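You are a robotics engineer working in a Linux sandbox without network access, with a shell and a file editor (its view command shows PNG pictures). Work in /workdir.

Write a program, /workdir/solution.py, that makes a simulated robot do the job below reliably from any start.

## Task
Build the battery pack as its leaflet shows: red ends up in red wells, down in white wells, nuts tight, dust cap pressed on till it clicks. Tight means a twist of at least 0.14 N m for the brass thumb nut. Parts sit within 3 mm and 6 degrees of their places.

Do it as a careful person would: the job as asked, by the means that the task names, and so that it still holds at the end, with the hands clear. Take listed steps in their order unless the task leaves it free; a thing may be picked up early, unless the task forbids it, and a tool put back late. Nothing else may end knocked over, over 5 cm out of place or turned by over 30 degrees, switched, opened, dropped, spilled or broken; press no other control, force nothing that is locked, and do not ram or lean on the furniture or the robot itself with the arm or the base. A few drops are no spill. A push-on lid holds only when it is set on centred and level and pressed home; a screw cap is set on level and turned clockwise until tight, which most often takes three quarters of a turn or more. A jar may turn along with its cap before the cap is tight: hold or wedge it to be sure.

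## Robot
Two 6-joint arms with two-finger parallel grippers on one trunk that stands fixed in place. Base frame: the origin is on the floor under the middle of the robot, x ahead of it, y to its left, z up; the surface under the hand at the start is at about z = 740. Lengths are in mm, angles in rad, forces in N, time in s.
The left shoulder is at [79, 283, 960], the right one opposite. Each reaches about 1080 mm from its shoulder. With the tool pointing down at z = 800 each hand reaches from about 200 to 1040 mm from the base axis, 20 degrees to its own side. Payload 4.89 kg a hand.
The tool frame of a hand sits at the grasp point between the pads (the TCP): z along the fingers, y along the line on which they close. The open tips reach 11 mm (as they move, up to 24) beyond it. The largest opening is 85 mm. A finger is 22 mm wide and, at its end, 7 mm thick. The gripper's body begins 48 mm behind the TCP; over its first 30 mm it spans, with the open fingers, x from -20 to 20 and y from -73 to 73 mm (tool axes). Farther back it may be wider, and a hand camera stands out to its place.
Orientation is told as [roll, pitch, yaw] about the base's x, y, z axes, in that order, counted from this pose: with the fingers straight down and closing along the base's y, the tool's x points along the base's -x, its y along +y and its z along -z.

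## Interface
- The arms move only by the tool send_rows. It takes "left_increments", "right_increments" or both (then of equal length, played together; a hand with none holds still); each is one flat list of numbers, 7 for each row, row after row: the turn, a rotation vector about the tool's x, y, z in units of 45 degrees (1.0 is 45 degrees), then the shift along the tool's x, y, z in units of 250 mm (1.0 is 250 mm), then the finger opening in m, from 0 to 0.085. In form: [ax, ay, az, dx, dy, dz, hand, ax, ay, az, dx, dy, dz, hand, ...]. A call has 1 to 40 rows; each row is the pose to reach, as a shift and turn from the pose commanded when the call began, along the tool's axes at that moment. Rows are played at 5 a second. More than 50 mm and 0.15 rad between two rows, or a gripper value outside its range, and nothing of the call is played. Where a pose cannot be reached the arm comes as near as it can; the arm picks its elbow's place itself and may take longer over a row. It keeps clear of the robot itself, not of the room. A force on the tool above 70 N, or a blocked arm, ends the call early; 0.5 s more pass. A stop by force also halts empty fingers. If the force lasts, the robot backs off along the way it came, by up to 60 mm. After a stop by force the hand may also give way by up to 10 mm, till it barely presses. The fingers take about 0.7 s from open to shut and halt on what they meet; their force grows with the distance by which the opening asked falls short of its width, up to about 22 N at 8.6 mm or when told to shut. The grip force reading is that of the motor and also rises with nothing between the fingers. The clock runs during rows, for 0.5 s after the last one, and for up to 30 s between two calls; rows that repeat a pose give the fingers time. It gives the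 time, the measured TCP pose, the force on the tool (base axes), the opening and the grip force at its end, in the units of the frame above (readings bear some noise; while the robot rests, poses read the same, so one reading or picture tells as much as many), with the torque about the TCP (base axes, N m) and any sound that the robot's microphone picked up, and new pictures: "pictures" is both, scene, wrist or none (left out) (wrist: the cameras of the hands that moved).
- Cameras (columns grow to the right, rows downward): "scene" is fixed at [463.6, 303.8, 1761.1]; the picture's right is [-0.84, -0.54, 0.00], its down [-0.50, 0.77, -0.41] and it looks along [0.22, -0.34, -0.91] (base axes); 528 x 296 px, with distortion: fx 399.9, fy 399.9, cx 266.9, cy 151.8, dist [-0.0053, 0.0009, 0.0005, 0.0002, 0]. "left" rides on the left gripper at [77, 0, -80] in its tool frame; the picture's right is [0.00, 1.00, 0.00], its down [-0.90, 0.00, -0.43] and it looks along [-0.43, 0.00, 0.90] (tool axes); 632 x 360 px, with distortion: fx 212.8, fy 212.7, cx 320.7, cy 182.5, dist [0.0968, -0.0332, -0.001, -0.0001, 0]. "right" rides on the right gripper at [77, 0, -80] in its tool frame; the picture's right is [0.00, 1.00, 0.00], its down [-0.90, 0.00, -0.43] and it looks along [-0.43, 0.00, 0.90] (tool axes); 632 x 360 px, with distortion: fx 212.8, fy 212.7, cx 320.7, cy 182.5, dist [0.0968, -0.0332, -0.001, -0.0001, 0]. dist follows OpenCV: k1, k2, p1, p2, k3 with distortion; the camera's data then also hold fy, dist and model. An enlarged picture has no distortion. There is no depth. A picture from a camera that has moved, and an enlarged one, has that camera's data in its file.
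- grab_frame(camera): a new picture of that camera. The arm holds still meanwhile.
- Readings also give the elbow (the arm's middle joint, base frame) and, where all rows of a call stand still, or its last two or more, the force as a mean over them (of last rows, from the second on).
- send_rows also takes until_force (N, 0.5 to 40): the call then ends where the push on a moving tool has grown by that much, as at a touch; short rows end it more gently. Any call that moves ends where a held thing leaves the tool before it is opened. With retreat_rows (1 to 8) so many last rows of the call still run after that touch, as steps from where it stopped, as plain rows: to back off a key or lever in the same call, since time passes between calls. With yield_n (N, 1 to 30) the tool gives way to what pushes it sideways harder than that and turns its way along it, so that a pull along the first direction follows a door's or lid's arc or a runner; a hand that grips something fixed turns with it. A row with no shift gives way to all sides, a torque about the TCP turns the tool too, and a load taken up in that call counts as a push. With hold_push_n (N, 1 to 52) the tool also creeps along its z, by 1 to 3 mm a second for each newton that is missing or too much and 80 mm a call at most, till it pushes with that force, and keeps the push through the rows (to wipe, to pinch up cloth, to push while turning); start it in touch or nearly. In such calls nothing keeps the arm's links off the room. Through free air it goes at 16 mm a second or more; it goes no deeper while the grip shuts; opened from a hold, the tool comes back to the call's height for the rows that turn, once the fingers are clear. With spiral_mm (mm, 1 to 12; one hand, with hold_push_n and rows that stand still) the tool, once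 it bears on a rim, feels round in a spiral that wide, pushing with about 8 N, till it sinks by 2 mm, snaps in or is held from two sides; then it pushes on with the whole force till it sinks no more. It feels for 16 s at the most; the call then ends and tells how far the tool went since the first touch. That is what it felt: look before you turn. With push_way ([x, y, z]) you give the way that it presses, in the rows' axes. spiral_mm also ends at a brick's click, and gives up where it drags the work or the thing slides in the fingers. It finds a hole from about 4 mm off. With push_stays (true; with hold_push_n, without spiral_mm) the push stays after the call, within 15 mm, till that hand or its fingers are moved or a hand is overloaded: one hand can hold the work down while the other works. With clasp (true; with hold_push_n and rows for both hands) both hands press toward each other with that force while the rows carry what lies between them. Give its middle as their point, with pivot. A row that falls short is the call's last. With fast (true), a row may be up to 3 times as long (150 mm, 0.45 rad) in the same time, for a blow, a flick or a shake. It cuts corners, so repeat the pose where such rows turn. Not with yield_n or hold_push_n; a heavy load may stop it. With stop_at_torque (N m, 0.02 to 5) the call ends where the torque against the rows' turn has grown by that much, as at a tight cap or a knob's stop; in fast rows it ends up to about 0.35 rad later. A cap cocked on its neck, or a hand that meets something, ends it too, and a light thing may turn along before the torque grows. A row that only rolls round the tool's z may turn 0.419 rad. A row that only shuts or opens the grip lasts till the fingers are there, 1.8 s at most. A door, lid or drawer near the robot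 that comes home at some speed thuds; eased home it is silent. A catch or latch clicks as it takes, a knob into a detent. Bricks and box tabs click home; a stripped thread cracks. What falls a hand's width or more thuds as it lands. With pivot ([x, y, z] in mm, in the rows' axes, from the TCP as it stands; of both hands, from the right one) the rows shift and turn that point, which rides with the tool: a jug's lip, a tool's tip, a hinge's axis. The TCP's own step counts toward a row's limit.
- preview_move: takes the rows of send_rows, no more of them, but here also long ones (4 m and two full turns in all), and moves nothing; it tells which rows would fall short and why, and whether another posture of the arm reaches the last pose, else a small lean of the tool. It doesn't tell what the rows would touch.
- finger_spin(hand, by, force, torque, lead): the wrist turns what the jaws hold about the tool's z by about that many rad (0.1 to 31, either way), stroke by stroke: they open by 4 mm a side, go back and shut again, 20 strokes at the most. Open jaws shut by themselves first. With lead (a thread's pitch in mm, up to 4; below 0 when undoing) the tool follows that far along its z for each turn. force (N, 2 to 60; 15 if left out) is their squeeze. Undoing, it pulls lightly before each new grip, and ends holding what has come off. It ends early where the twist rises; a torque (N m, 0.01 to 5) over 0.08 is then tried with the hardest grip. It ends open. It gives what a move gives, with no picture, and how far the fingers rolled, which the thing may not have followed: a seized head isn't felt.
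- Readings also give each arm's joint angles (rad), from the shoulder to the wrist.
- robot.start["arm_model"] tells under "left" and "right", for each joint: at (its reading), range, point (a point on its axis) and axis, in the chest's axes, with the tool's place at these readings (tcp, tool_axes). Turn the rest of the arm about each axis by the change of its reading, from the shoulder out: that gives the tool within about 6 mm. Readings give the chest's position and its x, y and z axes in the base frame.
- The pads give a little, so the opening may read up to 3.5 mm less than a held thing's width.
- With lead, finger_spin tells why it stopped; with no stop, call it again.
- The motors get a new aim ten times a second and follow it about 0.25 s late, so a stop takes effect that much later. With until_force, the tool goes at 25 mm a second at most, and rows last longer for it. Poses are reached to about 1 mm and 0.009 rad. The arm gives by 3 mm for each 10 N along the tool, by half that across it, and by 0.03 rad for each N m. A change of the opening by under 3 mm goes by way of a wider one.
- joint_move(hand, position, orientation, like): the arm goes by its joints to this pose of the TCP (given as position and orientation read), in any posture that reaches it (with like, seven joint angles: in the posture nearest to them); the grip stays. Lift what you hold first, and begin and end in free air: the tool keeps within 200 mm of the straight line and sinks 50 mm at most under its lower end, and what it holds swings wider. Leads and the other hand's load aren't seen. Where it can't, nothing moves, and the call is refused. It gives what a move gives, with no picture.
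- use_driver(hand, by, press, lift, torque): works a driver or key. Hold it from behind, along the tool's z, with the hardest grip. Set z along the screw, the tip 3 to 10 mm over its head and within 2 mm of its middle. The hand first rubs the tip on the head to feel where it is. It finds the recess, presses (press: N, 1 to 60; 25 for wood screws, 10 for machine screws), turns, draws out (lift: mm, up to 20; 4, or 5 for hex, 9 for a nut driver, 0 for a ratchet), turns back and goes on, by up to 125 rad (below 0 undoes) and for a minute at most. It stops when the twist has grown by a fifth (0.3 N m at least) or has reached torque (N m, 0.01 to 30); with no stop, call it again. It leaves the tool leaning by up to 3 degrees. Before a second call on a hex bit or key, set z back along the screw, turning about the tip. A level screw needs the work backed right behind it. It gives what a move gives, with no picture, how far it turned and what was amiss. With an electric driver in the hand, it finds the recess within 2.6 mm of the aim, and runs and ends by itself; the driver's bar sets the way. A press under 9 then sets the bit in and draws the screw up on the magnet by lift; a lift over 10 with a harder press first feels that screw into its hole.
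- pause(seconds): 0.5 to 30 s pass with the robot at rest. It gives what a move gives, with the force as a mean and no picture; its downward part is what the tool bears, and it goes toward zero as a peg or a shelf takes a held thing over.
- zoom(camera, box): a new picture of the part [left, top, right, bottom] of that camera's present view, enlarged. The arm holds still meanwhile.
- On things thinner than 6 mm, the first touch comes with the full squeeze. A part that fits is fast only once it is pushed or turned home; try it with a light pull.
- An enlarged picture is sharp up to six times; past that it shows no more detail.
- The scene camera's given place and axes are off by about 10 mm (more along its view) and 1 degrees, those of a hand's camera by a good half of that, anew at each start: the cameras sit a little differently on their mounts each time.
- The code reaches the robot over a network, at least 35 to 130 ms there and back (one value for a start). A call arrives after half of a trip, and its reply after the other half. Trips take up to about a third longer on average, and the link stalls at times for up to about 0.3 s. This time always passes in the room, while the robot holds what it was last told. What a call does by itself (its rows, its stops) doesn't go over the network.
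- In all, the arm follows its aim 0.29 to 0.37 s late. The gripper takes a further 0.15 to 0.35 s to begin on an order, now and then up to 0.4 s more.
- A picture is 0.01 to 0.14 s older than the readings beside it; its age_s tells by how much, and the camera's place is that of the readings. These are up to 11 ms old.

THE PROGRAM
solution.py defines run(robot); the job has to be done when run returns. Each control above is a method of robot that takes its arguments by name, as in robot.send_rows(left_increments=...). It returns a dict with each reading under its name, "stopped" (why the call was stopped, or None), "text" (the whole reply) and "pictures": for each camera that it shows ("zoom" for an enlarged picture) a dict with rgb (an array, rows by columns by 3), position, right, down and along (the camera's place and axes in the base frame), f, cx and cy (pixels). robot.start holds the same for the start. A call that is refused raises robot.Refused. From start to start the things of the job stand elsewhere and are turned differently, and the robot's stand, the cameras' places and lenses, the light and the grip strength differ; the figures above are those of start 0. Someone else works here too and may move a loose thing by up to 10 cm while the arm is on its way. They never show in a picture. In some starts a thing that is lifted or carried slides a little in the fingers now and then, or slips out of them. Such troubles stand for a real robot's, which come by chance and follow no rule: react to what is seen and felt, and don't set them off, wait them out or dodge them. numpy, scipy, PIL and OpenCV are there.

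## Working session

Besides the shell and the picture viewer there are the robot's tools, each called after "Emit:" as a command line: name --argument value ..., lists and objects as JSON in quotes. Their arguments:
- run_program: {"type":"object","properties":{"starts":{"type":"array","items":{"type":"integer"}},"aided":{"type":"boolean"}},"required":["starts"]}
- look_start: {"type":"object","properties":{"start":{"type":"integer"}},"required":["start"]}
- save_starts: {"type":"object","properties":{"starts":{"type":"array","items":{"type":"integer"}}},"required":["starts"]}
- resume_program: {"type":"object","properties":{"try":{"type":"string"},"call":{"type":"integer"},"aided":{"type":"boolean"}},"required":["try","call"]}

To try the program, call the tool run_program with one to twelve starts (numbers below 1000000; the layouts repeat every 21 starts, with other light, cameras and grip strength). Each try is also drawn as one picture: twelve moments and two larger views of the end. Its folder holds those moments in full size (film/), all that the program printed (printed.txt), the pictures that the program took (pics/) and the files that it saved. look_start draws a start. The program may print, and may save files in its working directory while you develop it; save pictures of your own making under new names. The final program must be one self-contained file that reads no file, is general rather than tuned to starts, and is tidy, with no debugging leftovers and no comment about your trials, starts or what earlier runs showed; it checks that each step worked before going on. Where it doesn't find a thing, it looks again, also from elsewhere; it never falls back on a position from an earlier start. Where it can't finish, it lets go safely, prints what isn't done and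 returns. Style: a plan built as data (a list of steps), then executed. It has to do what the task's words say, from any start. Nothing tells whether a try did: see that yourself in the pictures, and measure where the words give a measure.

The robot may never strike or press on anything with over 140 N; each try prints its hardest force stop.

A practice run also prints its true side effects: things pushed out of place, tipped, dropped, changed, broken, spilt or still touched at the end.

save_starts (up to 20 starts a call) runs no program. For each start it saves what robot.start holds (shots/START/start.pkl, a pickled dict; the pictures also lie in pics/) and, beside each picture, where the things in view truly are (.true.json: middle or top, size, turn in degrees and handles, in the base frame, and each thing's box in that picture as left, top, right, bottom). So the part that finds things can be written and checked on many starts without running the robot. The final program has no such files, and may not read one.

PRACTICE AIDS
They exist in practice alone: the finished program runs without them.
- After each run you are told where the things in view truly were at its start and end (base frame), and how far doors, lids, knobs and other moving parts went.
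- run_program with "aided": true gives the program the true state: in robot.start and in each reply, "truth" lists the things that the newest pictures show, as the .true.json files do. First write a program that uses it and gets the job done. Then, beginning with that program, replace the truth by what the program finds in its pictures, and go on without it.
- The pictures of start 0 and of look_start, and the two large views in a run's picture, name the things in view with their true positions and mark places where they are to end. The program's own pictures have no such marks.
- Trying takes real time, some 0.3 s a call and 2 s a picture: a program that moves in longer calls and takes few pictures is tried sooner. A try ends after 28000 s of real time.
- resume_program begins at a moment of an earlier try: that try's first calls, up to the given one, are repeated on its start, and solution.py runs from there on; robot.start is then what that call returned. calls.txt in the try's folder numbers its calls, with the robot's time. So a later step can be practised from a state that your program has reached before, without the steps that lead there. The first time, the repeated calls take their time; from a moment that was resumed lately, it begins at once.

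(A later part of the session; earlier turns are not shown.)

```bash
cd /workdir && ls -la . src dev runs && cat src/a_shapes.py
```

```text
.:
total 48
drwxr-xr-x  9 agent agent 4096 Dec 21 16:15 .
drwxr-xr-x 22 root  root  4096 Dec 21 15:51 ..
drwxr-xr-x  2 agent agent 4096 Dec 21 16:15 dev
-rw-r--r--  1 agent agent  540 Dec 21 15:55 mont.py
drwxr-xr-x  2 agent agent 4096 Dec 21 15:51 pics
drwxr-xr-x 16 agent agent 4096 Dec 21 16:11 runs
drwxr-xr-x 12 agent agent 4096 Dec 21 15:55 shots
-rw-r--r--  1 agent agent 2769 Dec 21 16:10 solution.py
drwxr-xr-x  2 agent agent 4096 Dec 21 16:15 src
drwxr-xr-x  3 agent agent 4096 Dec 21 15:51 start0
drwxr-xr-x  3 agent agent 4096 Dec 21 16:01 v

dev:
total 48
drwxr-xr-x 2 agent agent 4096 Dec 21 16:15 .
drwxr-xr-x 9 agent agent 4096 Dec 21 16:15 ..
-rw-r--r-- 1 agent agent  606 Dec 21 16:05 P.pkl
-rw-r--r-- 1 agent agent  759 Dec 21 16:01 P2.pkl
-rw-r--r-- 1 agent agent 4116 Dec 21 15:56 explore1.py
-rw-r--r-- 1 agent agent 1990 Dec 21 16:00 g1.py
-rw-r--r-- 1 agent agent 2721 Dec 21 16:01 g2.py
-rw-r--r-- 1 agent agent 1192 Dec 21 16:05 g3.py
-rw-r--r-- 1 agent agent 3876 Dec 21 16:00 geo.py
-rw-r--r-- 1 agent agent  927 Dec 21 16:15 lib.py
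-rw-r--r-- 1 agent agent 1909 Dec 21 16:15 t1.py

runs:
total 64
drwxr-xr-x 16 agent agent 4096 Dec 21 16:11 .
drwxr-xr-x  9 agent agent 4096 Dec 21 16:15 ..
drwxr-xr-x  4 agent agent 4096 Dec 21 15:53 001_start0
drwxr-xr-x  4 agent agent 4096 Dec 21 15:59 003_start0
drwxr-xr-x  4 agent agent 4096 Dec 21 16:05 004_start0
drwxr-xr-x  4 agent agent 4096 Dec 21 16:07 005_start0
drwxr-xr-x  4 agent agent 4096 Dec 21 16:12 006_start0
drwxr-xr-x  4 agent agent 4096 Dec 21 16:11 006_start1
drwxr-xr-x  4 agent agent 4096 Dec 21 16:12 006_start2
drwxr-xr-x  4 agent agent 4096 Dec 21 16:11 006_start3
drwxr-xr-x  4 agent agent 4096 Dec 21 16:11 006_start4
drwxr-xr-x  4 agent agent 4096 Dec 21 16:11 006_start5
drwxr-xr-x  4 agent agent 4096 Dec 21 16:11 006_start6
drwxr-xr-x  4 agent agent 4096 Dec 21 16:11 006_start7
drwxr-xr-x  4 agent agent 4096 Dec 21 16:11 006_start8
drwxr-xr-x  4 agent agent 4096 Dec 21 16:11 006_start9

src:
total 36
drwxr-xr-x 2 agent agent  4096 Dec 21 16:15 .
drwxr-xr-x 9 agent agent  4096 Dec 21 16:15 ..
-rw-r--r-- 1 agent agent 10650 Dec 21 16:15 a_shapes.py
-rw-r--r-- 1 agent agent 15560 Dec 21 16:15 b_vision.py
"""Builds the battery pack that the leaflet shows.

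The hand cameras survey the table and calibrate themselves on the pack case. Every part is then
found by its colours, measured by fitting its outline to an enlarged picture, measured again in
the fingers, set in its place with a force-guarded move and checked there.
Lengths are in mm, angles in rad, forces in N; poses are 4 x 4 matrices.
"""
import itertools
from dataclasses import dataclass, field, replace
from functools import cached_property

import cv2
import numpy as np
from scipy import ndimage
from scipy.optimize import least_squares
from scipy.spatial.transform import Rotation

TABLE = 740.0


class Trouble(Exception):
    """An attempt did not work; the step may be tried again."""


# ---------------------------------------------------------------- poses

def pose(position=(0, 0, 0), turn=(0, 0, 0)):
    result = np.eye(4)
    result[:3, :3] = cv2.Rodrigues(np.array(turn, float))[0]
    result[:3, 3] = position
    return result


def shift(x=0.0, y=0.0, z=0.0):
    return pose((x, y, z))


def spin(angle):
    return pose(turn=(0, 0, angle))


def inverse(frame):
    return np.linalg.inv(frame)


def carry(frame, points):
    return np.asarray(points, float) @ frame[:3, :3].T + frame[:3, 3]


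def turn_of(frame):
    return Rotation.from_matrix(frame[:3, :3]).as_rotvec()


def heading(frame):
    return np.arctan2(frame[1, 0], frame[0, 0])


def tilt(frame):
    return np.arccos(np.clip(frame[2, 2], -1, 1))


def wrap(angle, period=2 * np.pi):
    return (angle + period / 2) % period - period / 2


def apart(a, b):
    """The level distance between two poses."""
    return np.linalg.norm(a[:2, 3] - b[:2, 3])


DOWN = pose(turn=(0, np.pi, 0))


def tool_pose(position, yaw=0.0, lean=0.0):
    """Fingers down, turned by yaw, their tips leaning away from the hand camera by lean."""
    return shift(*position) @ spin(yaw) @ pose(turn=(0, -lean, 0)) @ DOWN


def yaw_of(tool):
    return np.arctan2(-tool[0, 1], tool[1, 1])


# ---------------------------------------------------------------- shapes

@dataclass(frozen=True)
class Prism:
    """An upright prism on a rounded rectangle. One that is not solid is a hole or a marking."""
    hx: float
    hy: float
    corner: float
    z0: float
    z1: float
    colour: str = ''
    x: float = 0.0
    y: float = 0.0
    solid: bool = True

    def distance(self, points):
        """The signed distance from the prism's wall, seen from above."""
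        dx = np.abs(points[..., 0] - self.x) - self.hx + self.corner
        dy = np.abs(points[..., 1] - self.y) - self.hy + self.corner
        return (np.hypot(np.maximum(dx, 0), np.maximum(dy, 0))
                + np.minimum(np.maximum(dx, dy), 0) - self.corner)

    @cached_property
    def contour(self):
        arcs = []
        for k, (sx, sy) in enumerate([(1, 1), (-1, 1), (-1, -1), (1, -1)]):
            angle = (k + np.linspace(0, 1, 25)) * np.pi / 2
            arcs.append(np.c_[self.x + sx * (self.hx - self.corner) + self.corner * np.cos(angle),
                              self.y + sy * (self.hy - self.corner) + self.corner * np.sin(angle)])
        return np.vstack(arcs + [arcs[0][:1]])

    def outline(self, z, spacing):
        """Evenly spaced points round the prism at height z, and their tangents."""
        run = np.r_[0, np.cumsum(np.linalg.norm(np.diff(self.contour, axis=0), axis=1) + 1e-9)]
        count = max(16, int(run[-1] / spacing))
        where = (np.arange(count) + 0.5) * run[-1] / count

        def at(s):
            return np.c_[np.interp(s, run, self.contour[:, 0]),
                         np.interp(s, run, self.contour[:, 1]), np.full(count, float(z))]
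        tangents = at(where + 0.2) - at(where - 0.2)
        return at(where), tangents / np.linalg.norm(tangents, axis=1)[:, None]

    def flanks(self, eye, spacing):
        """The two upright lines in which the prism's wall ends for an eye at this point."""
        rays = self.contour - eye[:2]
        ahead = np.array([self.x, self.y]) - eye[:2]
        angles = np.arctan2(rays @ [-ahead[1], ahead[0]], rays @ ahead)
        heights = np.arange(self.z0 + spacing, self.z1 - spacing / 2, spacing)
        points = np.array([[*self.contour[k], z] for k in (angles.argmin(), angles.argmax())
                           for z in heights]).reshape(-1, 3)
        return points, np.tile([0.0, 0.0, 1.0], (len(points), 1))

    def hides(self, points, eye, margin):
        """Which of the points lie behind the prism, grown by margin, for an eye at this point."""
        rays = eye - points
        rise = np.where(np.abs(rays[:, 2]) < 1e-6, 1e-6, rays[:, 2])
        ends = np.sort([(self.z0 - margin - points[:, 2]) / rise,
                        (self.z1 + margin - points[:, 2]) / rise], axis=0).clip(0, 1)
        level = rays[:, :2]
        square = (level ** 2).sum(1) + 1e-9
        nearest = (([self.x, self.y] - points[:, :2]) * level).sum(1) / square
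        span = np.hypot(self.hx, self.hy) / np.sqrt(square)
        along = np.clip(nearest + np.linspace(-1, 1, 13)[:, None] * span, *ends)
        inside = self.distance(points[:, :2] + along[..., None] * level) < margin
        return inside.any(0) & (ends[1] > ends[0])


def rod(radius, z0, z1, colour='', x=0.0, y=0.0):
    return Prism(radius, radius, radius, z0, z1, colour, x, y)


def mark(hx, hy, corner, z, colour='', x=0.0, y=0.0):
    return Prism(hx, hy, corner, z, z, colour, x, y, solid=False)


def spot(radius, z, colour='', x=0.0, y=0.0):
    return mark(radius, radius, radius, z, colour, x, y)


@dataclass(frozen=True, eq=False)
class Shape:
    """A part, with its origin in the middle of its foot; later prisms paint over earlier ones."""
    name: str
    prisms: tuple
    levels: tuple = ()          # heights at which its colours are looked for
    period: float = np.pi       # turn after which it looks the same; 0 for a round part
    spacing: float = 1.0        # between the points of its edges

    @cached_property
    def solids(self):
        return [p for p in self.prisms if p.solid]

    @cached_property
    def height(self):
        return max(p.z1 for p in self.prisms)

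    @cached_property
    def radius(self):
        return max(np.linalg.norm(p.contour, axis=1).max() for p in self.prisms)

    def outlines(self, end):
        found = []
        for prism in self.prisms if end == 'z1' else self.solids:
            z = getattr(prism, end)
            points, tangents = prism.outline(z, self.spacing)
            free = np.ones(len(points), bool)
            for other in self.solids:
                if prism.solid and other is not prism and other.z0 <= z <= other.z1:
                    free &= other.distance(points) > -0.05
            found.append((points[free], tangents[free]))
        return found

    @cached_property
    def rims(self):
        return self.outlines('z1')

    @cached_property
    def feet(self):
        return self.outlines('z0')

    def edges(self, eye, feet=False):
        """Points and tangents of the edges that the shape shows to an eye in its own frame."""
        lines = self.rims + (self.feet if feet else [])
        lines += [p.flanks(eye, self.spacing) for p in self.solids
                  if p.z1 - p.z0 > 10 and p.distance(eye) > 5]
        points, tangents = (np.vstack(column) for column in zip(*lines))
        seen = np.ones(len(points), bool)
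        for prism in self.solids:
            seen &= ~prism.hides(points, eye, -0.2)
        return points[seen], tangents[seen]

    def paint(self, points, z):
        """The colours at these points of the shape's section at height z."""
        colours = np.full(points.shape[:-1], '', object)
        for prism in self.prisms:
            if prism.z0 <= z <= prism.z1:
                colours[prism.distance(points) < 0] = prism.colour
        return colours

    def distance(self, points):
        """How far these points of its own frame are from the shape or the space under it."""
        return np.min([np.maximum(p.distance(points), points[..., 2] - p.z1)
                       for p in self.solids], axis=0)


WELLS = [(x, y) for y in (18.0, -18.0) for x in (0.0, 25.0, -25.0)]
STUDS = (48.0, -48.0)
DECK, WELL_FLOOR, SLOT_FLOOR, STUD_TOP = 20.0, 6.0, 8.0, 107.0


def plate(hx, hy, colour):
    """A flat part with an ear for each stud."""
    return (Prism(hx, hy, 8, 0, 8, colour), Prism(58, 11, 9, 0, 8, colour),
            *(spot(3, 8, '', x) for x in STUDS))


CASE = Shape('pack case', (
    Prism(59, 33, 8, 0, DECK, 'dark'), mark(26.55, 4.05, 0.1, DECK, 'dark'),
    *(spot(r, DECK, 'well', x, y) for x, y in WELLS for r in (12.15, 10.8)),
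    *(rod(2.47, DECK, STUD_TOP - 2, '', x) for x in STUDS)), (DECK,), spacing=2.0)
CELL_RED_UP = Shape('cell', (rod(10.5, 0, 70, 'purple'), spot(4, 70)), (15, 40), 0)
CELL_RED_DOWN = Shape('cell', (rod(10.5, 0, 70, 'purple'),), (15, 40), 0)
BOARD = Shape('monitor board', (Prism(26, 3.5, 0.7, 0, 64, 'green'),), (30, 55), spacing=1.5)
SLEEVE = Shape('sleeve', (rod(6.5, 0, 32, 'white'), spot(2.85, 32)), (10, 22, 32), 0, 0.7)
GRID = Shape('cell grid', (*plate(40, 32.5, 'orange'), mark(27.1, 4.4, 0.1, 8),
                           *(spot(11.5, 8, '', x, y) for x, y in WELLS)), (8,), spacing=2.0)
CONTACTS = Shape('contact board', (*plate(38, 29, 'blue'),
                                   *(mark(5, 23, 0.1, 8, '', x) for x in (-25, 0, 25))),
                 (8,), spacing=1.5)
LID = Shape('lid', (*plate(38, 29, 'dark'), Prism(8, 4.5, 2, 8, 17, 'yellow'),
                    *(spot(1.75, 17, 'yellow', x) for x in (-3.6, 3.6))), (8,), spacing=1.5)
NUT = Shape('thumb nut', (rod(10.7, 0, 12, 'yellow'), spot(2.73, 12)), (12,), 0, 0.8)
CAP = Shape('dust cap', (Prism(11.5, 8, 3, 0, 14, 'red'),), (5, 13), spacing=0.8)


def tip_reach(gap):
    """How far the finger tips stand beyond the TCP at this opening."""
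    return np.sqrt(56.8 ** 2 - (gap / 2 - 5.4) ** 2) - 32.3


def gripper(gap):
    """The fingers, their links, the body and the camera of a hand, in its tool frame."""
    tip, y = tip_reach(gap), gap / 2
    prisms = [rod(39, -200, -88), Prism(20, 72, 3, -90, tip - 72),
              Prism(10, 21, 1, -125, -83, x=-48)]
    for side in (1, -1):
        prisms += [Prism(11, 3.5, 1, tip - 38, tip, y=side * (y + 3.5)),
                   Prism(7.5, 3.5, 1, tip - 38, tip - 6, y=side * (y + 10)),
                   Prism(14, 10, 1, tip - 48, tip - 37, y=side * (y + 10)),
                   Prism(18, 22, 1, tip - 72, tip - 46, y=side * (0.8 * y + 24))]
    return Shape('hand', tuple(prisms), spacing=7.0)


CAMERA_BODY = Prism(28, 15, 2, -115, -72, x=68)
```

```bash
cd /workdir && cat src/b_vision.py && cat dev/lib.py dev/t1.py && cat solution.py
```

```text
# ---------------------------------------------------------------- pictures

MAT_TINT = np.array([0.80, 1.0, 0.85], np.float32)


class Camera:
    """What is learnt about a hand camera: the error of its mount and how it sees the green mat."""

    def __init__(self, name, picture):
        self.name = name
        self.lens = picture
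        self.error = np.eye(4)
        self.mat = MAT_TINT * 140
        self.offsets = []

    def learn_tint(self, views):
        pixels = np.vstack([view.rgb[::4, ::4].reshape(-1, 3) for view in views])
        hue, saturation, value = cv2.cvtColor(pixels[None] / np.float32(255), cv2.COLOR_RGB2HSV)[0].T
        mat = (hue > 70) & (hue < 180) & (saturation > 0.08) & (saturation < 0.45) & (value > 0.2)
        if mat.sum() > 500:
            self.mat = np.median(pixels[mat], axis=0).astype(np.float32)
        for view in views:
            view.__dict__.pop('colours', None)

    @property
    def mount(self):
        """The camera's pose in the tool frame."""
        first = self.offsets[0]
        rest = [inverse(first) @ offset for offset in self.offsets]
        return first @ pose(np.mean([r[:3, 3] for r in rest], axis=0),
                            np.mean([turn_of(r) for r in rest], axis=0)) @ self.error


def camera_pose(picture):
    axes = np.array([picture['right'], picture['down'], picture['along']], float).T
    return pose(picture['position'], Rotation.from_matrix(axes).as_rotvec())


class View:
    """An enlarged picture of a hand camera, with the fingers that stand in it."""

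    def __init__(self, picture, camera, tool, gap):
        self.rgb = np.ascontiguousarray(picture['rgb'])
        self.focal = picture['f']
        self.centre = np.array([picture['cx'], picture['cy']])
        self.told = camera_pose(picture)
        self.camera = camera
        self.fingers = gripper(gap)
        camera.offsets.append(inverse(tool) @ self.told)

    @property
    def frame(self):
        return self.told @ self.camera.error

    @cached_property
    def tool(self):
        return self.frame @ inverse(self.camera.mount)

    def project(self, points, frame=np.eye(4)):
        """The pixels of points that are given in this frame."""
        local = carry(inverse(self.frame) @ frame, points)
        return self.focal * local[..., :2] / np.maximum(local[..., 2:], 1) + self.centre

    def inside(self, pixels, border=4):
        size = np.array(self.rgb.shape[1::-1])
        return ((pixels > border) & (pixels < size - 1 - border)).all(-1)

    def unhidden(self, points, frame, others=()):
        """Which points of this frame no finger and none of the other (shape, pose) pairs hide."""
        seen = self.inside(self.project(points, frame))
        for shape, place in [(self.fingers, self.tool), *others]:
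            local = carry(inverse(place) @ frame, points)
            eye = (inverse(place) @ self.frame)[:3, 3]
            for prism in shape.solids:
                seen &= ~prism.hides(local, eye, 0.6)
        return seen

    @cached_property
    def smooth(self):
        return cv2.GaussianBlur(np.sqrt(self.rgb / np.float32(255)), (0, 0), 0.8)

    @cached_property
    def colours(self):
        """Masks of the colours that matter, judged against the look of the mat."""
        rgb = cv2.GaussianBlur(self.rgb, (0, 0), 0.6) * (MAT_TINT / self.camera.mat)
        hue, sat, value = cv2.split(cv2.cvtColor(rgb.astype(np.float32), cv2.COLOR_RGB2HSV))
        greenish = (hue > 95) & (hue < 175)
        masks = {
            'red': ((hue > 335) | (hue < 12)) & (sat > 0.25) & (value > 0.35),
            'orange': (hue >= 12) & (hue < 36) & (sat > 0.33) & (value > 0.5),
            'yellow': (hue >= 34) & (hue < 68) & (sat > 0.33) & (value > 0.3),
            'green': greenish & (sat > 0.38),
            'blue': (hue > 200) & (hue < 240) & (sat > 0.45) & (value > 0.6),
            'purple': (hue >= 242) & (hue < 300) & (sat > 0.25),
            'white': (sat < 0.13) & (value > 0.95),
            'dark': (value < 0.9) & ((sat < 0.1) | (~greenish & (sat < 0.2)) | (value < 0.25)),
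            'floor': (value > 0.3) & ((greenish & (sat > 0.11) & (sat < 0.38))
                                      | ((hue > 190) & (hue < 232) & (sat > 0.17) & (sat < 0.48)))}
        masks['well'] = masks['red'] | masks['white']
        return {name: mask.astype(np.uint8) * 255 for name, mask in masks.items()}

    @cached_property
    def open_pixels(self):
        """A mask of where no finger stands in the picture."""
        mask = np.full(self.rgb.shape[:2], 255, np.uint8)
        for prism in self.fingers.solids[3:]:
            corners = [[*xy, z] for xy in prism.contour[::12] for z in (prism.z0, prism.z1)]
            hull = cv2.convexHull(self.project(corners, self.tool).clip(-9e3, 9e3).astype(np.int32))
            cv2.fillConvexPoly(mask, hull, 0)
        return cv2.erode(mask, np.ones((9, 9), np.uint8))

    def share(self, colour, points, frame):
        """How many of these points show this colour, as a share of those in the picture."""
        pixels = self.project(points, frame)
        u, v = np.round(pixels[self.inside(pixels)]).astype(int).T
        return self.colours[colour][v, u].mean() / 255 if len(u) else 0.0


# ---------------------------------------------------------------- fitting outlines

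@dataclass
class Fit:
    pose: np.ndarray
    support: float      # share of the expected edge points at which the pictures show an edge
    count: int          # of expected edge points
    matches: list


def expected_edges(view, shape, frame, others, feet):
    """The edge points that a view should show of a shape, their pixels and their normals there."""
    points, tangents = shape.edges((inverse(frame) @ view.frame)[:3, 3], feet)
    seen = view.unhidden(points, frame, others)
    points, tangents = points[seen], tangents[seen]
    pixels = view.project(points, frame)
    along = view.project(points + 0.1 * tangents, frame) - pixels
    along /= np.linalg.norm(along, axis=1)[:, None] + 1e-9
    return points, pixels, np.c_[along[:, 1], -along[:, 0]]


def nearest_edges(view, pixels, normals, reach):
    """How far along each normal the picture's edge lies, and whether there is one."""
    steps = np.arange(-np.ceil(reach) - 1, np.ceil(reach) + 1.1, 0.5)
    profile = 0
    for aside in (-1.5, 0, 1.5):
        at = (pixels[:, None] + steps[:, None] * normals[:, None]
              + aside * (normals[:, ::-1] * [1, -1])[:, None]).astype(np.float32)
        profile += cv2.remap(view.smooth, at, None, cv2.INTER_LINEAR,
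                             borderMode=cv2.BORDER_REPLICATE) / 3
    slope = np.linalg.norm(profile[:, 2:] - profile[:, :-2], axis=2)
    before, here, after, steps = slope[:, :-2], slope[:, 1:-1], slope[:, 2:], steps[2:-2]
    peaks = here * (here >= before) * (here >= after)
    best = np.argmax(np.sqrt(peaks) * np.exp(-(steps / reach) ** 2), axis=1)
    a, b, c, peak = (values[np.arange(len(best)), best] for values in (before, here, after, peaks))
    offset = steps[best] + 0.25 * np.clip((a - c) / np.minimum(a - 2 * b + c, -1e-9), -2, 2)
    return offset, peak > 0.012


def search(view, shape, frame, spans, others=(), feet=False):
    """The pose near frame at which the shape's edges meet most edges of the picture.

    spans gives (half range, step) for some of the six motions x, y, z and the turns about them.
    """
    points, pixels, normals = expected_edges(view, shape, frame, others, feet)
    if len(points) < 12:
        return frame
    pick = np.linspace(0, len(points) - 1, min(len(points), 220)).astype(int)
    points, normals = points[pick], normals[pick].astype(np.float32)
    scale = view.focal / np.linalg.norm(frame[:3, 3] - view.frame[:3, 3])
    blur = max(0.8, 0.3 * scale * min(step for k, (_, step) in spans.items() if k < 3))
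    image = cv2.GaussianBlur(view.smooth, (0, 0), blur)
    du, dv = (cv2.Sobel(image, cv2.CV_32F, *order) * blur / 8 for order in ((1, 0), (0, 1)))
    tensor = np.dstack([(du * du).sum(2), 2 * (du * dv).sum(2), (dv * dv).sum(2)])
    weights = np.c_[normals[:, 0] ** 2, normals[:, 0] * normals[:, 1], normals[:, 1] ** 2]
    axes = [np.linspace(-spans[k][0], spans[k][0], 2 * round(spans[k][0] / spans[k][1]) + 1)
            if k in spans else [0.0] for k in range(6)]
    shifts = np.array(list(itertools.product(*axes[:3])))
    middle = np.array([0, 0, shape.height / 2])
    best, best_score = frame, -1
    for turn in itertools.product(*axes[3:]):
        turned = pose(middle, turn) @ pose(-middle)
        at = view.project(carry(turned, points) + shifts[:, None], frame).astype(np.float32)
        across = (cv2.remap(tensor, at, None, cv2.INTER_LINEAR) * weights).sum(2).clip(0)
        scores = (across / (across + 0.02 ** 2)).mean(1)
        if scores.max() > best_score:
            best, best_score = frame @ pose(shifts[scores.argmax()]) @ turned, scores.max()
    return best


def refine(views, shape, frame, sigmas, others=(), feet=False, reach=1.2):
    """Fits a shape's edges to the views; sigmas tell how free each of its six motions is."""
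    sigmas, motion = np.array(sigmas, float), np.zeros(6)
    matches, count, good = [], 0, 0

    def moved(by):
        return frame @ pose(by[:3], by[3:])

    def misfit(by):
        return np.concatenate([((view.project(points, moved(by)) - pixels) * normals).sum(1) / scale
                               for view, points, pixels, normals, scale in matches])

    for width in (reach, 0.6 * reach, 0.4, 0.35):
        matches, count = [], 0
        for view in views:
            points, pixels, normals = expected_edges(view, shape, moved(motion), others, feet)
            if len(points):
                scale = view.focal / np.linalg.norm(frame[:3, 3] - view.frame[:3, 3])
                offset, found = nearest_edges(view, pixels, normals, max(2.0, width * scale))
                pixels = pixels + offset[:, None] * normals
                matches.append((view, points[found], pixels[found], normals[found], scale))
                count += len(points)
        if sum(len(match[1]) for match in matches) < 12:
            return Fit(frame, 0.0, count, [])
        for _ in range(4):
            errors = misfit(motion)
            slopes = np.array([misfit(motion + 0.01 * step) - errors
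                               for step in np.diag(sigmas)]).T / 0.01
            weights = 1 / (1 + (3 * errors / width) ** 2) / 0.4 ** 2
            motion -= sigmas * np.linalg.solve(slopes.T * weights @ slopes + np.eye(6),
                                               slopes.T * weights @ errors + motion / sigmas)
        good = (np.abs(misfit(motion)) < 0.3).sum()
    return Fit(moved(motion), good / count, count, matches)


FIXED = 1e-4
ON_TABLE = (5, 5, FIXED, FIXED, FIXED, 0.2)
FREE = (10, 10, 10, 0.1, 0.1, 0.2)


def calibrate(views, guesses):
    """Finds the error of a camera's mount from its views of the case, and the case's pose."""
    camera = views[0].camera
    fits = []
    for view, guess in zip(views, guesses):
        guess = search(view, CASE, guess, {0: (7.5, 1.5), 1: (7.5, 1.5), 2: (16, 4), 5: (0.12, 0.03)})
        fits.append(refine([view], CASE, refine([view], CASE, guess, FREE, reach=2.0).pose, FREE))
    if min(fit.support for fit in fits) < 0.5:
        raise Trouble('the case is not clear in every picture')
    case = guesses[0]
    values = np.r_[camera.error[:3, 3], turn_of(camera.error), case[:2, 3], heading(case)]

    def apply(values):
        camera.error = pose(values[:3], values[3:6])
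        return pose((*values[6:8], TABLE), (0, 0, values[8]))

    def misfit(values):
        place = apply(values)
        return np.concatenate([((view.project(points, place) - pixels) * normals).sum(1) / scale
                               for fit in fits for view, points, pixels, normals, scale in fit.matches])

    values = least_squares(misfit, values, x_scale='jac').x
    values = least_squares(misfit, values, x_scale='jac', loss='cauchy', f_scale=0.2).x
    error = np.median(np.abs(misfit(values)))
    case = apply(values)
    for view in views:
        view.__dict__.pop('tool', None)
    if error > 0.25:
        camera.error = np.eye(4)
        raise Trouble('the pictures of the case do not agree')
    return case


# ---------------------------------------------------------------- searching the table

class Chart:
    """Views laid over a level grid, to find parts by their colours and to tell where it is free."""

    def __init__(self, views, corner=(300, -620), size=(900, 1240), step=2.0):
        self.views, self.corner, self.step = views, np.array(corner, float), step
        self.size = (int(size[1] / step), int(size[0] / step))
        self.cache = {}

    def lay(self, view, mask, z):
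        """A mask of a view as it falls on the level z over the table; rows run along x."""
        plane = np.array([[0, self.step, self.corner[0]], [self.step, 0, self.corner[1]],
                          [0, 0, TABLE + z], [0, 0, 1]])
        lens = np.array([[view.focal, 0, view.centre[0]], [0, view.focal, view.centre[1]], [0, 0, 1]])
        mapping = lens @ (inverse(view.frame) @ plane)[:3]
        laid = cv2.warpPerspective(mask, mapping, self.size,
                                   flags=cv2.INTER_LINEAR | cv2.WARP_INVERSE_MAP)
        columns, rows = np.arange(self.size[0]), np.arange(self.size[1])[:, None]
        ahead = mapping[2, 0] * columns + mapping[2, 1] * rows + mapping[2, 2] > 0
        return laid * ahead / np.float32(255)

    def share(self, colour, z):
        """For each place at this level, the share of the views that show the colour there."""
        if (colour, z) not in self.cache:
            votes = sum(self.lay(view, view.open_pixels & view.colours[colour] if colour
                                 else view.open_pixels, z) for view in self.views)
            self.cache[colour, z] = votes / np.maximum(self.share('', z), 1) if colour else votes
        return self.cache[colour, z]

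    def find(self, shape, most=8):
        """The places that look most like the shape, best first, as (score, pose)."""
        half = int((shape.radius + 7) / self.step)
        axis = np.arange(-half, half + 1) * self.step
        grid = np.dstack([*np.meshgrid(axis, axis, indexing='ij'), np.zeros((len(axis),) * 2)])
        yaws = np.arange(0, shape.period, min(0.3, 7 / shape.radius)) if shape.period else [0.0]
        best, best_yaw = np.full(self.size[::-1], -1, np.float32), np.zeros(self.size[::-1])
        for yaw in yaws:
            local = carry(spin(-yaw), grid)
            near = shape.distance(local) < 7
            scores = []
            for z in shape.levels:
                painted = shape.paint(local, z)
                for colour in set(painted.flat) - {''}:
                    own = painted == colour
                    kernel = own / own.sum() - (near & ~own) / (near & ~own).sum()
                    scores.append(cv2.filter2D(self.share(colour, z), -1, kernel.astype(np.float32)))
            score = np.mean(scores, axis=0)
            best_yaw[score > best] = yaw
            best = np.maximum(best, score)
        found = []
        for _ in range(most):
            row, column = np.unravel_index(best.argmax(), best.shape)
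            x, y = self.corner + self.step * np.array([row, column])
            found.append((best.max(), pose((x, y, TABLE), (0, 0, best_yaw[row, column]))))
            cv2.circle(best, (int(column), int(row)), int(max(shape.radius, 20) / self.step), -1, -1)
        return found
import glob,pickle,json,time,sys
for f in sorted(glob.glob('/workdir/src/[a-z]_*.py')): exec(compile(open(f).read(),f,'exec'))
from PIL import Image
def overlay(view,shape,frame,others=(),feet=False,im=None,col=(255,0,255)):
    im=view.rgb.copy() if im is None else im
    for u,v in expected_edges(view,shape,frame,others,feet)[1]:
        cv2.circle(im,(int(round(u*16)),int(round(v*16))),12,col,-1,cv2.LINE_AA,4)
    return im
def sheet(ims,out,cols=3,scale=1):
    ims=[cv2.resize(i,(int(632*scale),int(357*scale)),interpolation=cv2.INTER_AREA) for i in ims]
    while len(ims)%cols: ims.append(0*ims[0])
    Image.fromarray(np.vstack([np.hstack(ims[i:i+cols]) for i in range(0,len(ims),cols)])).save(out)
def truth(s):
    T={}
    for c in ['scene','left','right']:
        for t in json.load(open(f'/workdir/shots/{s}/pics/000_{c}.true.json'))['things']: T[(t['name'],tuple(t['centre']))]=t
    return list(T.values())
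from lib import *
names={'pack case':CASE,'purple cell':CELL_RED_UP,'green monitor board':BOARD,'white sleeve':SLEEVE,'orange cell grid':GRID,'blue contact board':CONTACTS,'grey pack lid':LID,'brass thumb nut':NUT,'red dust cap':CAP}
for s in map(int,sys.argv[1:]):
    L=pickle.load(open(f'../runs/006_start{s}/log.pkl','rb'));T=truth(s)
    cams={n:Camera(n,None) for n in('left','right')}
    V=[]
    for e in L:
        t=np.eye(4);t[:3,:3]=e['R'];t[:3,3]=e['p'];v=View(e['pic'],cams[e['side']],t,85);v.name=e['name'];V.append(v)
    for n,c in cams.items(): c.learn_tint([v for v in V if v.camera is c and v.name=='survey'])
    S=[v for v in V if v.name=='survey']
    t0=time.time();f=Chart(S,step=4).find(CASE,2);print('---',s,'case',[(round(float(a),2),b[:2,3].round(),round(np.degrees(heading(b)))) for a,b in f],round(time.time()-t0,1),[c.mat for c in cams.values()])
    for n,c in cams.items():
        C=[v for v in V if v.camera is c and v.name=='case'];t0=time.time()
        G=[Chart([v],f[0][1][:2,3]-110,(220,220)).find(CASE,1)[0][1] for v in C]
        G=[g@spin(np.pi*round((heading(G[0])-heading(g))/np.pi)) for g in G]
        try:
            case=calibrate(C,G); print(n,c.error[:3,3].round(1),(turn_of(c.error)*1000).round(),case[:2,3].round(2),round(np.degrees(heading(case)),2),[round(float(refine([v],CASE,case,ON_TABLE).support),2) for v in C],round(time.time()-t0,1))
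        except Trouble as x: print(n,x)
    ch=Chart(S);t0=time.time()
    for n,sh in names.items():
        tt=[t for t in T if t['name']==n];o=[]
        for sc,p in ch.find(sh,len(tt)+1):
            d=[np.linalg.norm(p[:2,3]-t['centre'][:2]) for t in tt];k=np.argmin(d)
            o.append(f"{sc:.2f}/{d[k]:.0f}"+(f"/{np.degrees(wrap(heading(p)-np.radians(tt[k]['yaw']),np.pi)):.0f}" if sh.period and d[k]<20 else ''))
        print('  ',sh.name,' '.join(o),end=' |')
    print(round(time.time()-t0,1))
import pickle, time, numpy as np
from scipy.spatial.transform import Rotation as Rot
R0=np.diag([-1.,1.,-1.])
def rz(a): return Rot.from_rotvec([0,0,a]).as_matrix()
def ry(a): return Rot.from_rotvec([0,a,0]).as_matrix()
def rx(a): return Rot.from_rotvec([a,0,0]).as_matrix()
LOG=[]
class Arm:
    def __init__(s,robot,side):
        s.robot=robot;s.side=side;s.r=robot.start;s.grip=0.085
    @property
    def p(s): return np.array(s.r[s.side+'_position'],float)
    @property
    def R(s): return Rot.from_euler('xyz',s.r[s.side+'_orientation']).as_matrix()@R0
    def go(s,p,R,grip=None,step=45,hold=0,**kw):
        if grip is not None: s.grip=grip
        d=s.R.T@(np.array(p)-s.p); w=Rot.from_matrix(s.R.T@R).as_rotvec()
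        n=int(max(1,np.ceil(np.linalg.norm(d)/step),np.ceil(np.linalg.norm(w)/0.14)))
        rows=[]
        for k in list(range(1,n+1))+[n]*hold:
            rows+=list(w*k/n/(np.pi/4))+list(d*k/n/250)+[s.grip]
        t=time.time()
        s.r=s.robot.send_rows(**{s.side+'_increments':[float(x) for x in rows]},pictures='none',**kw)
        if s.r['stopped'] or np.linalg.norm(s.p-p)>3: print(s.side,p,s.p,s.r['stopped'])
    def zoom(s,name,pt,half):
        c=s.p+s.R@np.array([77,0,-80.]); A=s.R@np.array([[0,1,0],[-.9025,0,-.4308],[-.4308,0,.9025]]).T
        q=A.T@(np.array(pt)-c); x=q[:2]/q[2]; r2=x@x; x=x*(1+.0968*r2-.0332*r2*r2)
        u,v=x*212.8+[320.7,182.5]; h=half*212.8/q[2]; w=h*632/360
        box=[int(max(0,u-w)),int(max(0,v-h)),int(min(632,u+w)),int(min(360,v+h))]
        t=time.time()
        r=s.robot.zoom(camera=s.side,box=box)
        LOG.append(dict(name=name,side=s.side,p=s.p,R=s.R,pic=r['pictures']['zoom'],box=box,truth=r.get('truth')))
        pass
    def wide(s,name):
        r=s.robot.grab_frame(camera=s.side)
        LOG.append(dict(name=name,side=s.side,p=s.p,R=s.R,pic=r['pictures'][s.side],truth=r.get('truth')))

def run(robot):
    H={'right':Arm(robot,'right'),'left':Arm(robot,'left')}
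    c=[t for t in robot.start['truth'] if t['name']=='pack case'][0]['centre'][:2]+[760]
    H['right'].go([480,-450,1060],R0)
    for side,s in(('left',1),('right',-1)):
        a=H[side]
        for x,y in ((540,330),(780,330),(780,110),(540,110)):
            a.go([x,s*y,1050],R0)
            box=[96,0,536,250]
            r=robot.zoom(camera=side,box=box)
            LOG.append(dict(name='survey',side=side,p=a.p,R=a.R,pic=r['pictures']['zoom'],box=box,truth=r.get('truth')))
        for yaw,back,h in ((0,90,300),(0,20,220),(1.2,90,225),(-1.2,90,225)):
            R=rz(yaw)@R0
            cam=np.array(c,float)+rz(yaw)@np.array([-back,0,h])
            a.go(cam-R@np.array([77,0,-80.]),R)
            a.zoom('case',c,75)
        a.go([480,s*450,1060],R0)
    pickle.dump(LOG,open('log.pkl','wb'))
```

View /workdir/start0/pics/000_scene.png

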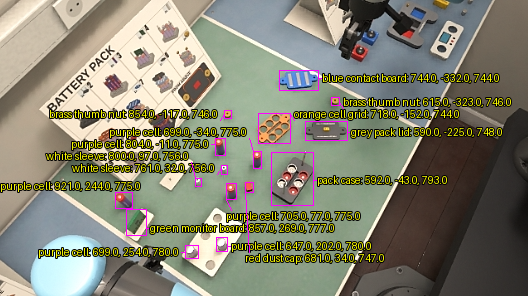

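```bash
cd /workdir && ls v runs/001_start0 runs/003_start0 runs/006_start0 runs/006_start0/pics shots/0 shots/0/pics; python3 -c "
import pickle
L=pickle.load(open('runs/006_start0/log.pkl','rb'))
for t in L[0]['truth']: print(t)
s=pickle.load(open('shots/0/start.pkl','rb'))
print(s.keys())
import pprint; pprint.pprint(s['arm_model'])
"
```

```text
runs/001_start0:
calls.txt
case.png
cells.png
film
film.png
l1.png
l2.png
l3.png
l4.png
leaf.png
parts.png
pics
printed.txt
solution.py
tray.png

runs/003_start0:
calls.txt
film
film.png
log.pkl
pics
printed.txt
solution.py

runs/006_start0:
calls.txt
film
film.png
log.pkl
pics
printed.txt
solution.py

runs/006_start0/pics:
000_left.json
000_left.png
000_right.json
000_right.png
000_scene.json
000_scene.png
003_zoom.json
003_zoom.png
006_zoom.json
006_zoom.png
008_zoom.json
008_zoom.png
010_zoom.json
010_zoom.png
013_zoom.json
013_zoom.png
015_zoom.json
015_zoom.png
018_zoom.json
018_zoom.png
020_zoom.json
020_zoom.png
024_zoom.json
024_zoom.png
026_zoom.json
026_zoom.png
029_zoom.json
029_zoom.png
031_zoom.json
031_zoom.png
033_zoom.json
033_zoom.png
036_zoom.json
036_zoom.png
038_zoom.json
038_zoom.png
041_zoom.json
041_zoom.png

shots/0:
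pics
start.pkl

shots/0/pics:
000_left.json
000_left.png
000_left.true.json
000_right.json
000_right.png
000_right.true.json
000_scene.json
000_scene.png
000_scene.true.json

v:
a.png
b.png
c.png
e1
l0.png
l1.png
l2.png
p1.png
p2.png
p3.png
p4.png
p5.png
{'name': 'pack case', 'centre': [592.0, -43.0, 793.0], 'size': [118.0, 66.0, 107.0], 'yaw': -91.0, 'tilt': 0, 'foot_top_z': [740.0, 847.0]}
{'name': 'purple cell', 'centre': [705.0, 77.0, 775.0], 'size': [21.0, 21.0, 70.0], 'yaw': 111.0, 'tilt': 0, 'foot_top_z': [740.0, 810.0]}
{'name': 'purple cell', 'centre': [647.0, 202.0, 780.0], 'size': [21.0, 21.0, 70.0], 'yaw': -40.0, 'tilt': 180, 'foot_top_z': [745.0, 815.0]}
{'name': 'purple cell', 'centre': [921.0, 244.0, 775.0], 'size': [21.0, 21.0, 70.0], 'yaw': -111.0, 'tilt': 0, 'foot_top_z': [740.0, 810.0]}
{'name': 'purple cell', 'centre': [699.0, 254.0, 780.0], 'size': [21.0, 21.0, 70.0], 'yaw': 60.0, 'tilt': 180, 'foot_top_z': [745.0, 815.0]}
{'name': 'purple cell', 'centre': [804.0, -11.0, 775.0], 'size': [21.0, 21.0, 70.0], 'yaw': 31.0, 'tilt': 0, 'foot_top_z': [740.0, 810.0]}
{'name': 'purple cell', 'centre': [699.0, -34.0, 775.0], 'size': [21.0, 21.0, 70.0], 'yaw': 39.0, 'tilt': 0, 'foot_top_z': [740.0, 810.0]}
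{'name': 'green monitor board', 'centre': [857.0, 269.0, 777.0], 'size': [52.0, 7.0, 64.0], 'yaw': -85.0, 'tilt': 0, 'foot_top_z': [745.0, 809.0]}
{'name': 'white sleeve', 'centre': [761.0, 32.0, 756.0], 'size': [13.0, 13.0, 32.0], 'yaw': 12.0, 'tilt': 0, 'foot_top_z': [740.0, 772.0]}
{'name': 'white sleeve', 'centre': [800.0, 97.0, 756.0], 'size': [13.0, 13.0, 32.0], 'yaw': -84.0, 'tilt': 0, 'foot_top_z': [740.0, 772.0]}
{'name': 'orange cell grid', 'centre': [718.0, -152.0, 744.0], 'size': [116.0, 65.0, 8.0], 'yaw': -103.0, 'tilt': 0, 'foot_top_z': [740.0, 748.0]}
{'name': 'blue contact board', 'centre': [744.0, -332.0, 744.0], 'size': [116.0, 58.0, 8.0], 'yaw': 40.0, 'tilt': 0, 'foot_top_z': [740.0, 748.0]}
{'name': 'grey pack lid', 'centre': [590.0, -225.0, 748.0], 'size': [116.0, 58.0, 17.0], 'yaw': 33.0, 'tilt': 0, 'foot_top_z': [740.0, 757.0]}
{'name': 'brass thumb nut', 'centre': [854.0, -117.0, 746.0], 'size': [22.0, 22.0, 12.0], 'yaw': 68.0, 'tilt': 0, 'foot_top_z': [740.0, 752.0]}
{'name': 'brass thumb nut', 'centre': [615.0, -323.0, 746.0], 'size': [22.0, 22.0, 12.0], 'yaw': 56.0, 'tilt': 0, 'foot_top_z': [740.0, 752.0]}
{'name': 'red dust cap', 'centre': [681.0, 34.0, 747.0], 'size': [23.0, 16.0, 14.0], 'yaw': 137.0, 'tilt': 0, 'foot_top_z': [740.0, 754.0]}
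dict_keys(['stopped', 'text', 'time_s', 'left_position', 'left_orientation', 'left_contact_force', 'left_ft_torque', 'left_finger_gap', 'left_finger_force', 'left_joint angles', 'left_elbow', 'right_position', 'right_orientation', 'right_contact_force', 'right_ft_torque', 'right_finger_gap', 'right_finger_force', 'right_joint angles', 'right_elbow', 'chest position', 'chest axes', 'pictures', 'arm_model'])
{'left': {'at': [-0.14032, 0.29322, 0.0, 1.53973, 1.83294, 1.5708, -0.1405],
          'axis': [[0.0, 0.0, -1.0],
                   [-0.1399, 0.9902, 0.0],
                   [0.0, 0.0, 0.0],
                   [-0.1399, 0.9902, 0.0],
                   [0.1399, -0.9902, 0.0],
                   [0.9902, 0.1399, 0.0],
                   [0.0, 0.0001, 1.0]],
          'point': [[60.0, 420.0, 0.0],
                    [79.3, 283.4, 0.0],
                    [79.3, 283.4, 0.0],
                    [182.6, 430.2, 406.9],
                    [557.5, 483.2, 305.3],
                    [575.3, 357.5, 305.3],
                    [674.3, 371.4, 205.3]],
          'range': [[-2.96706, 2.96706],
                    [-1.65806, 1.95477],
                    [0.0, 0.0],
                    [0.03491, 2.86234],
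                    [-1.15192, 4.76475],
                    [-2.96706, 2.96706],
                    [-3.05433, 3.05433]],
          'slides': [False, False, False, False, False, False, False],
          'tcp': [674.3, 371.4, 63.2],
          'tool_axes': [[-1.0, 0.0002, 0.0],
                        [0.0002, 1.0, -0.0001],
                        [0.0, -0.0001, -1.0]]},
 'right': {'at': [-0.03089, 0.14661, 0.0, 1.66958, 1.81619, 1.57097, -0.03072],
           'axis': [[0.0, 0.0, 1.0],
                    [0.0309, 0.9995, 0.0],
                    [0.0, 0.0, 0.0],
                    [0.0309, 0.9995, 0.0],
                    [-0.0309, -0.9995, 0.0],
                    [-0.9995, 0.0309, 0.0],
                    [0.0, -0.0001, -1.0]],
           'point': [[60.0, -420.0, 0.0],
                     [64.3, -282.1, 0.0],
                     [64.3, -282.1, 0.0],
                     [122.2, -414.9, 420.4],
                     [502.3, -426.7, 325.3],
                     [506.3, -299.8, 325.3],
                     [606.2, -302.9, 225.3]],
           'range': [[-2.96706, 2.96706],
                     [-1.65806, 1.95477],
                     [0.0, 0.0],
                     [0.03491, 2.86234],
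                     [-1.15192, 4.76475],
                     [-2.96706, 2.96706],
                     [-3.05433, 3.05433]],
           'slides': [False, False, False, False, False, False, False],
           'tcp': [606.2, -302.9, 83.2],
           'tool_axes': [[-1.0, 0.0002, 0.0],
                         [0.0002, 1.0, -0.0001],
                         [0.0, -0.0001, -1.0]]}}
```

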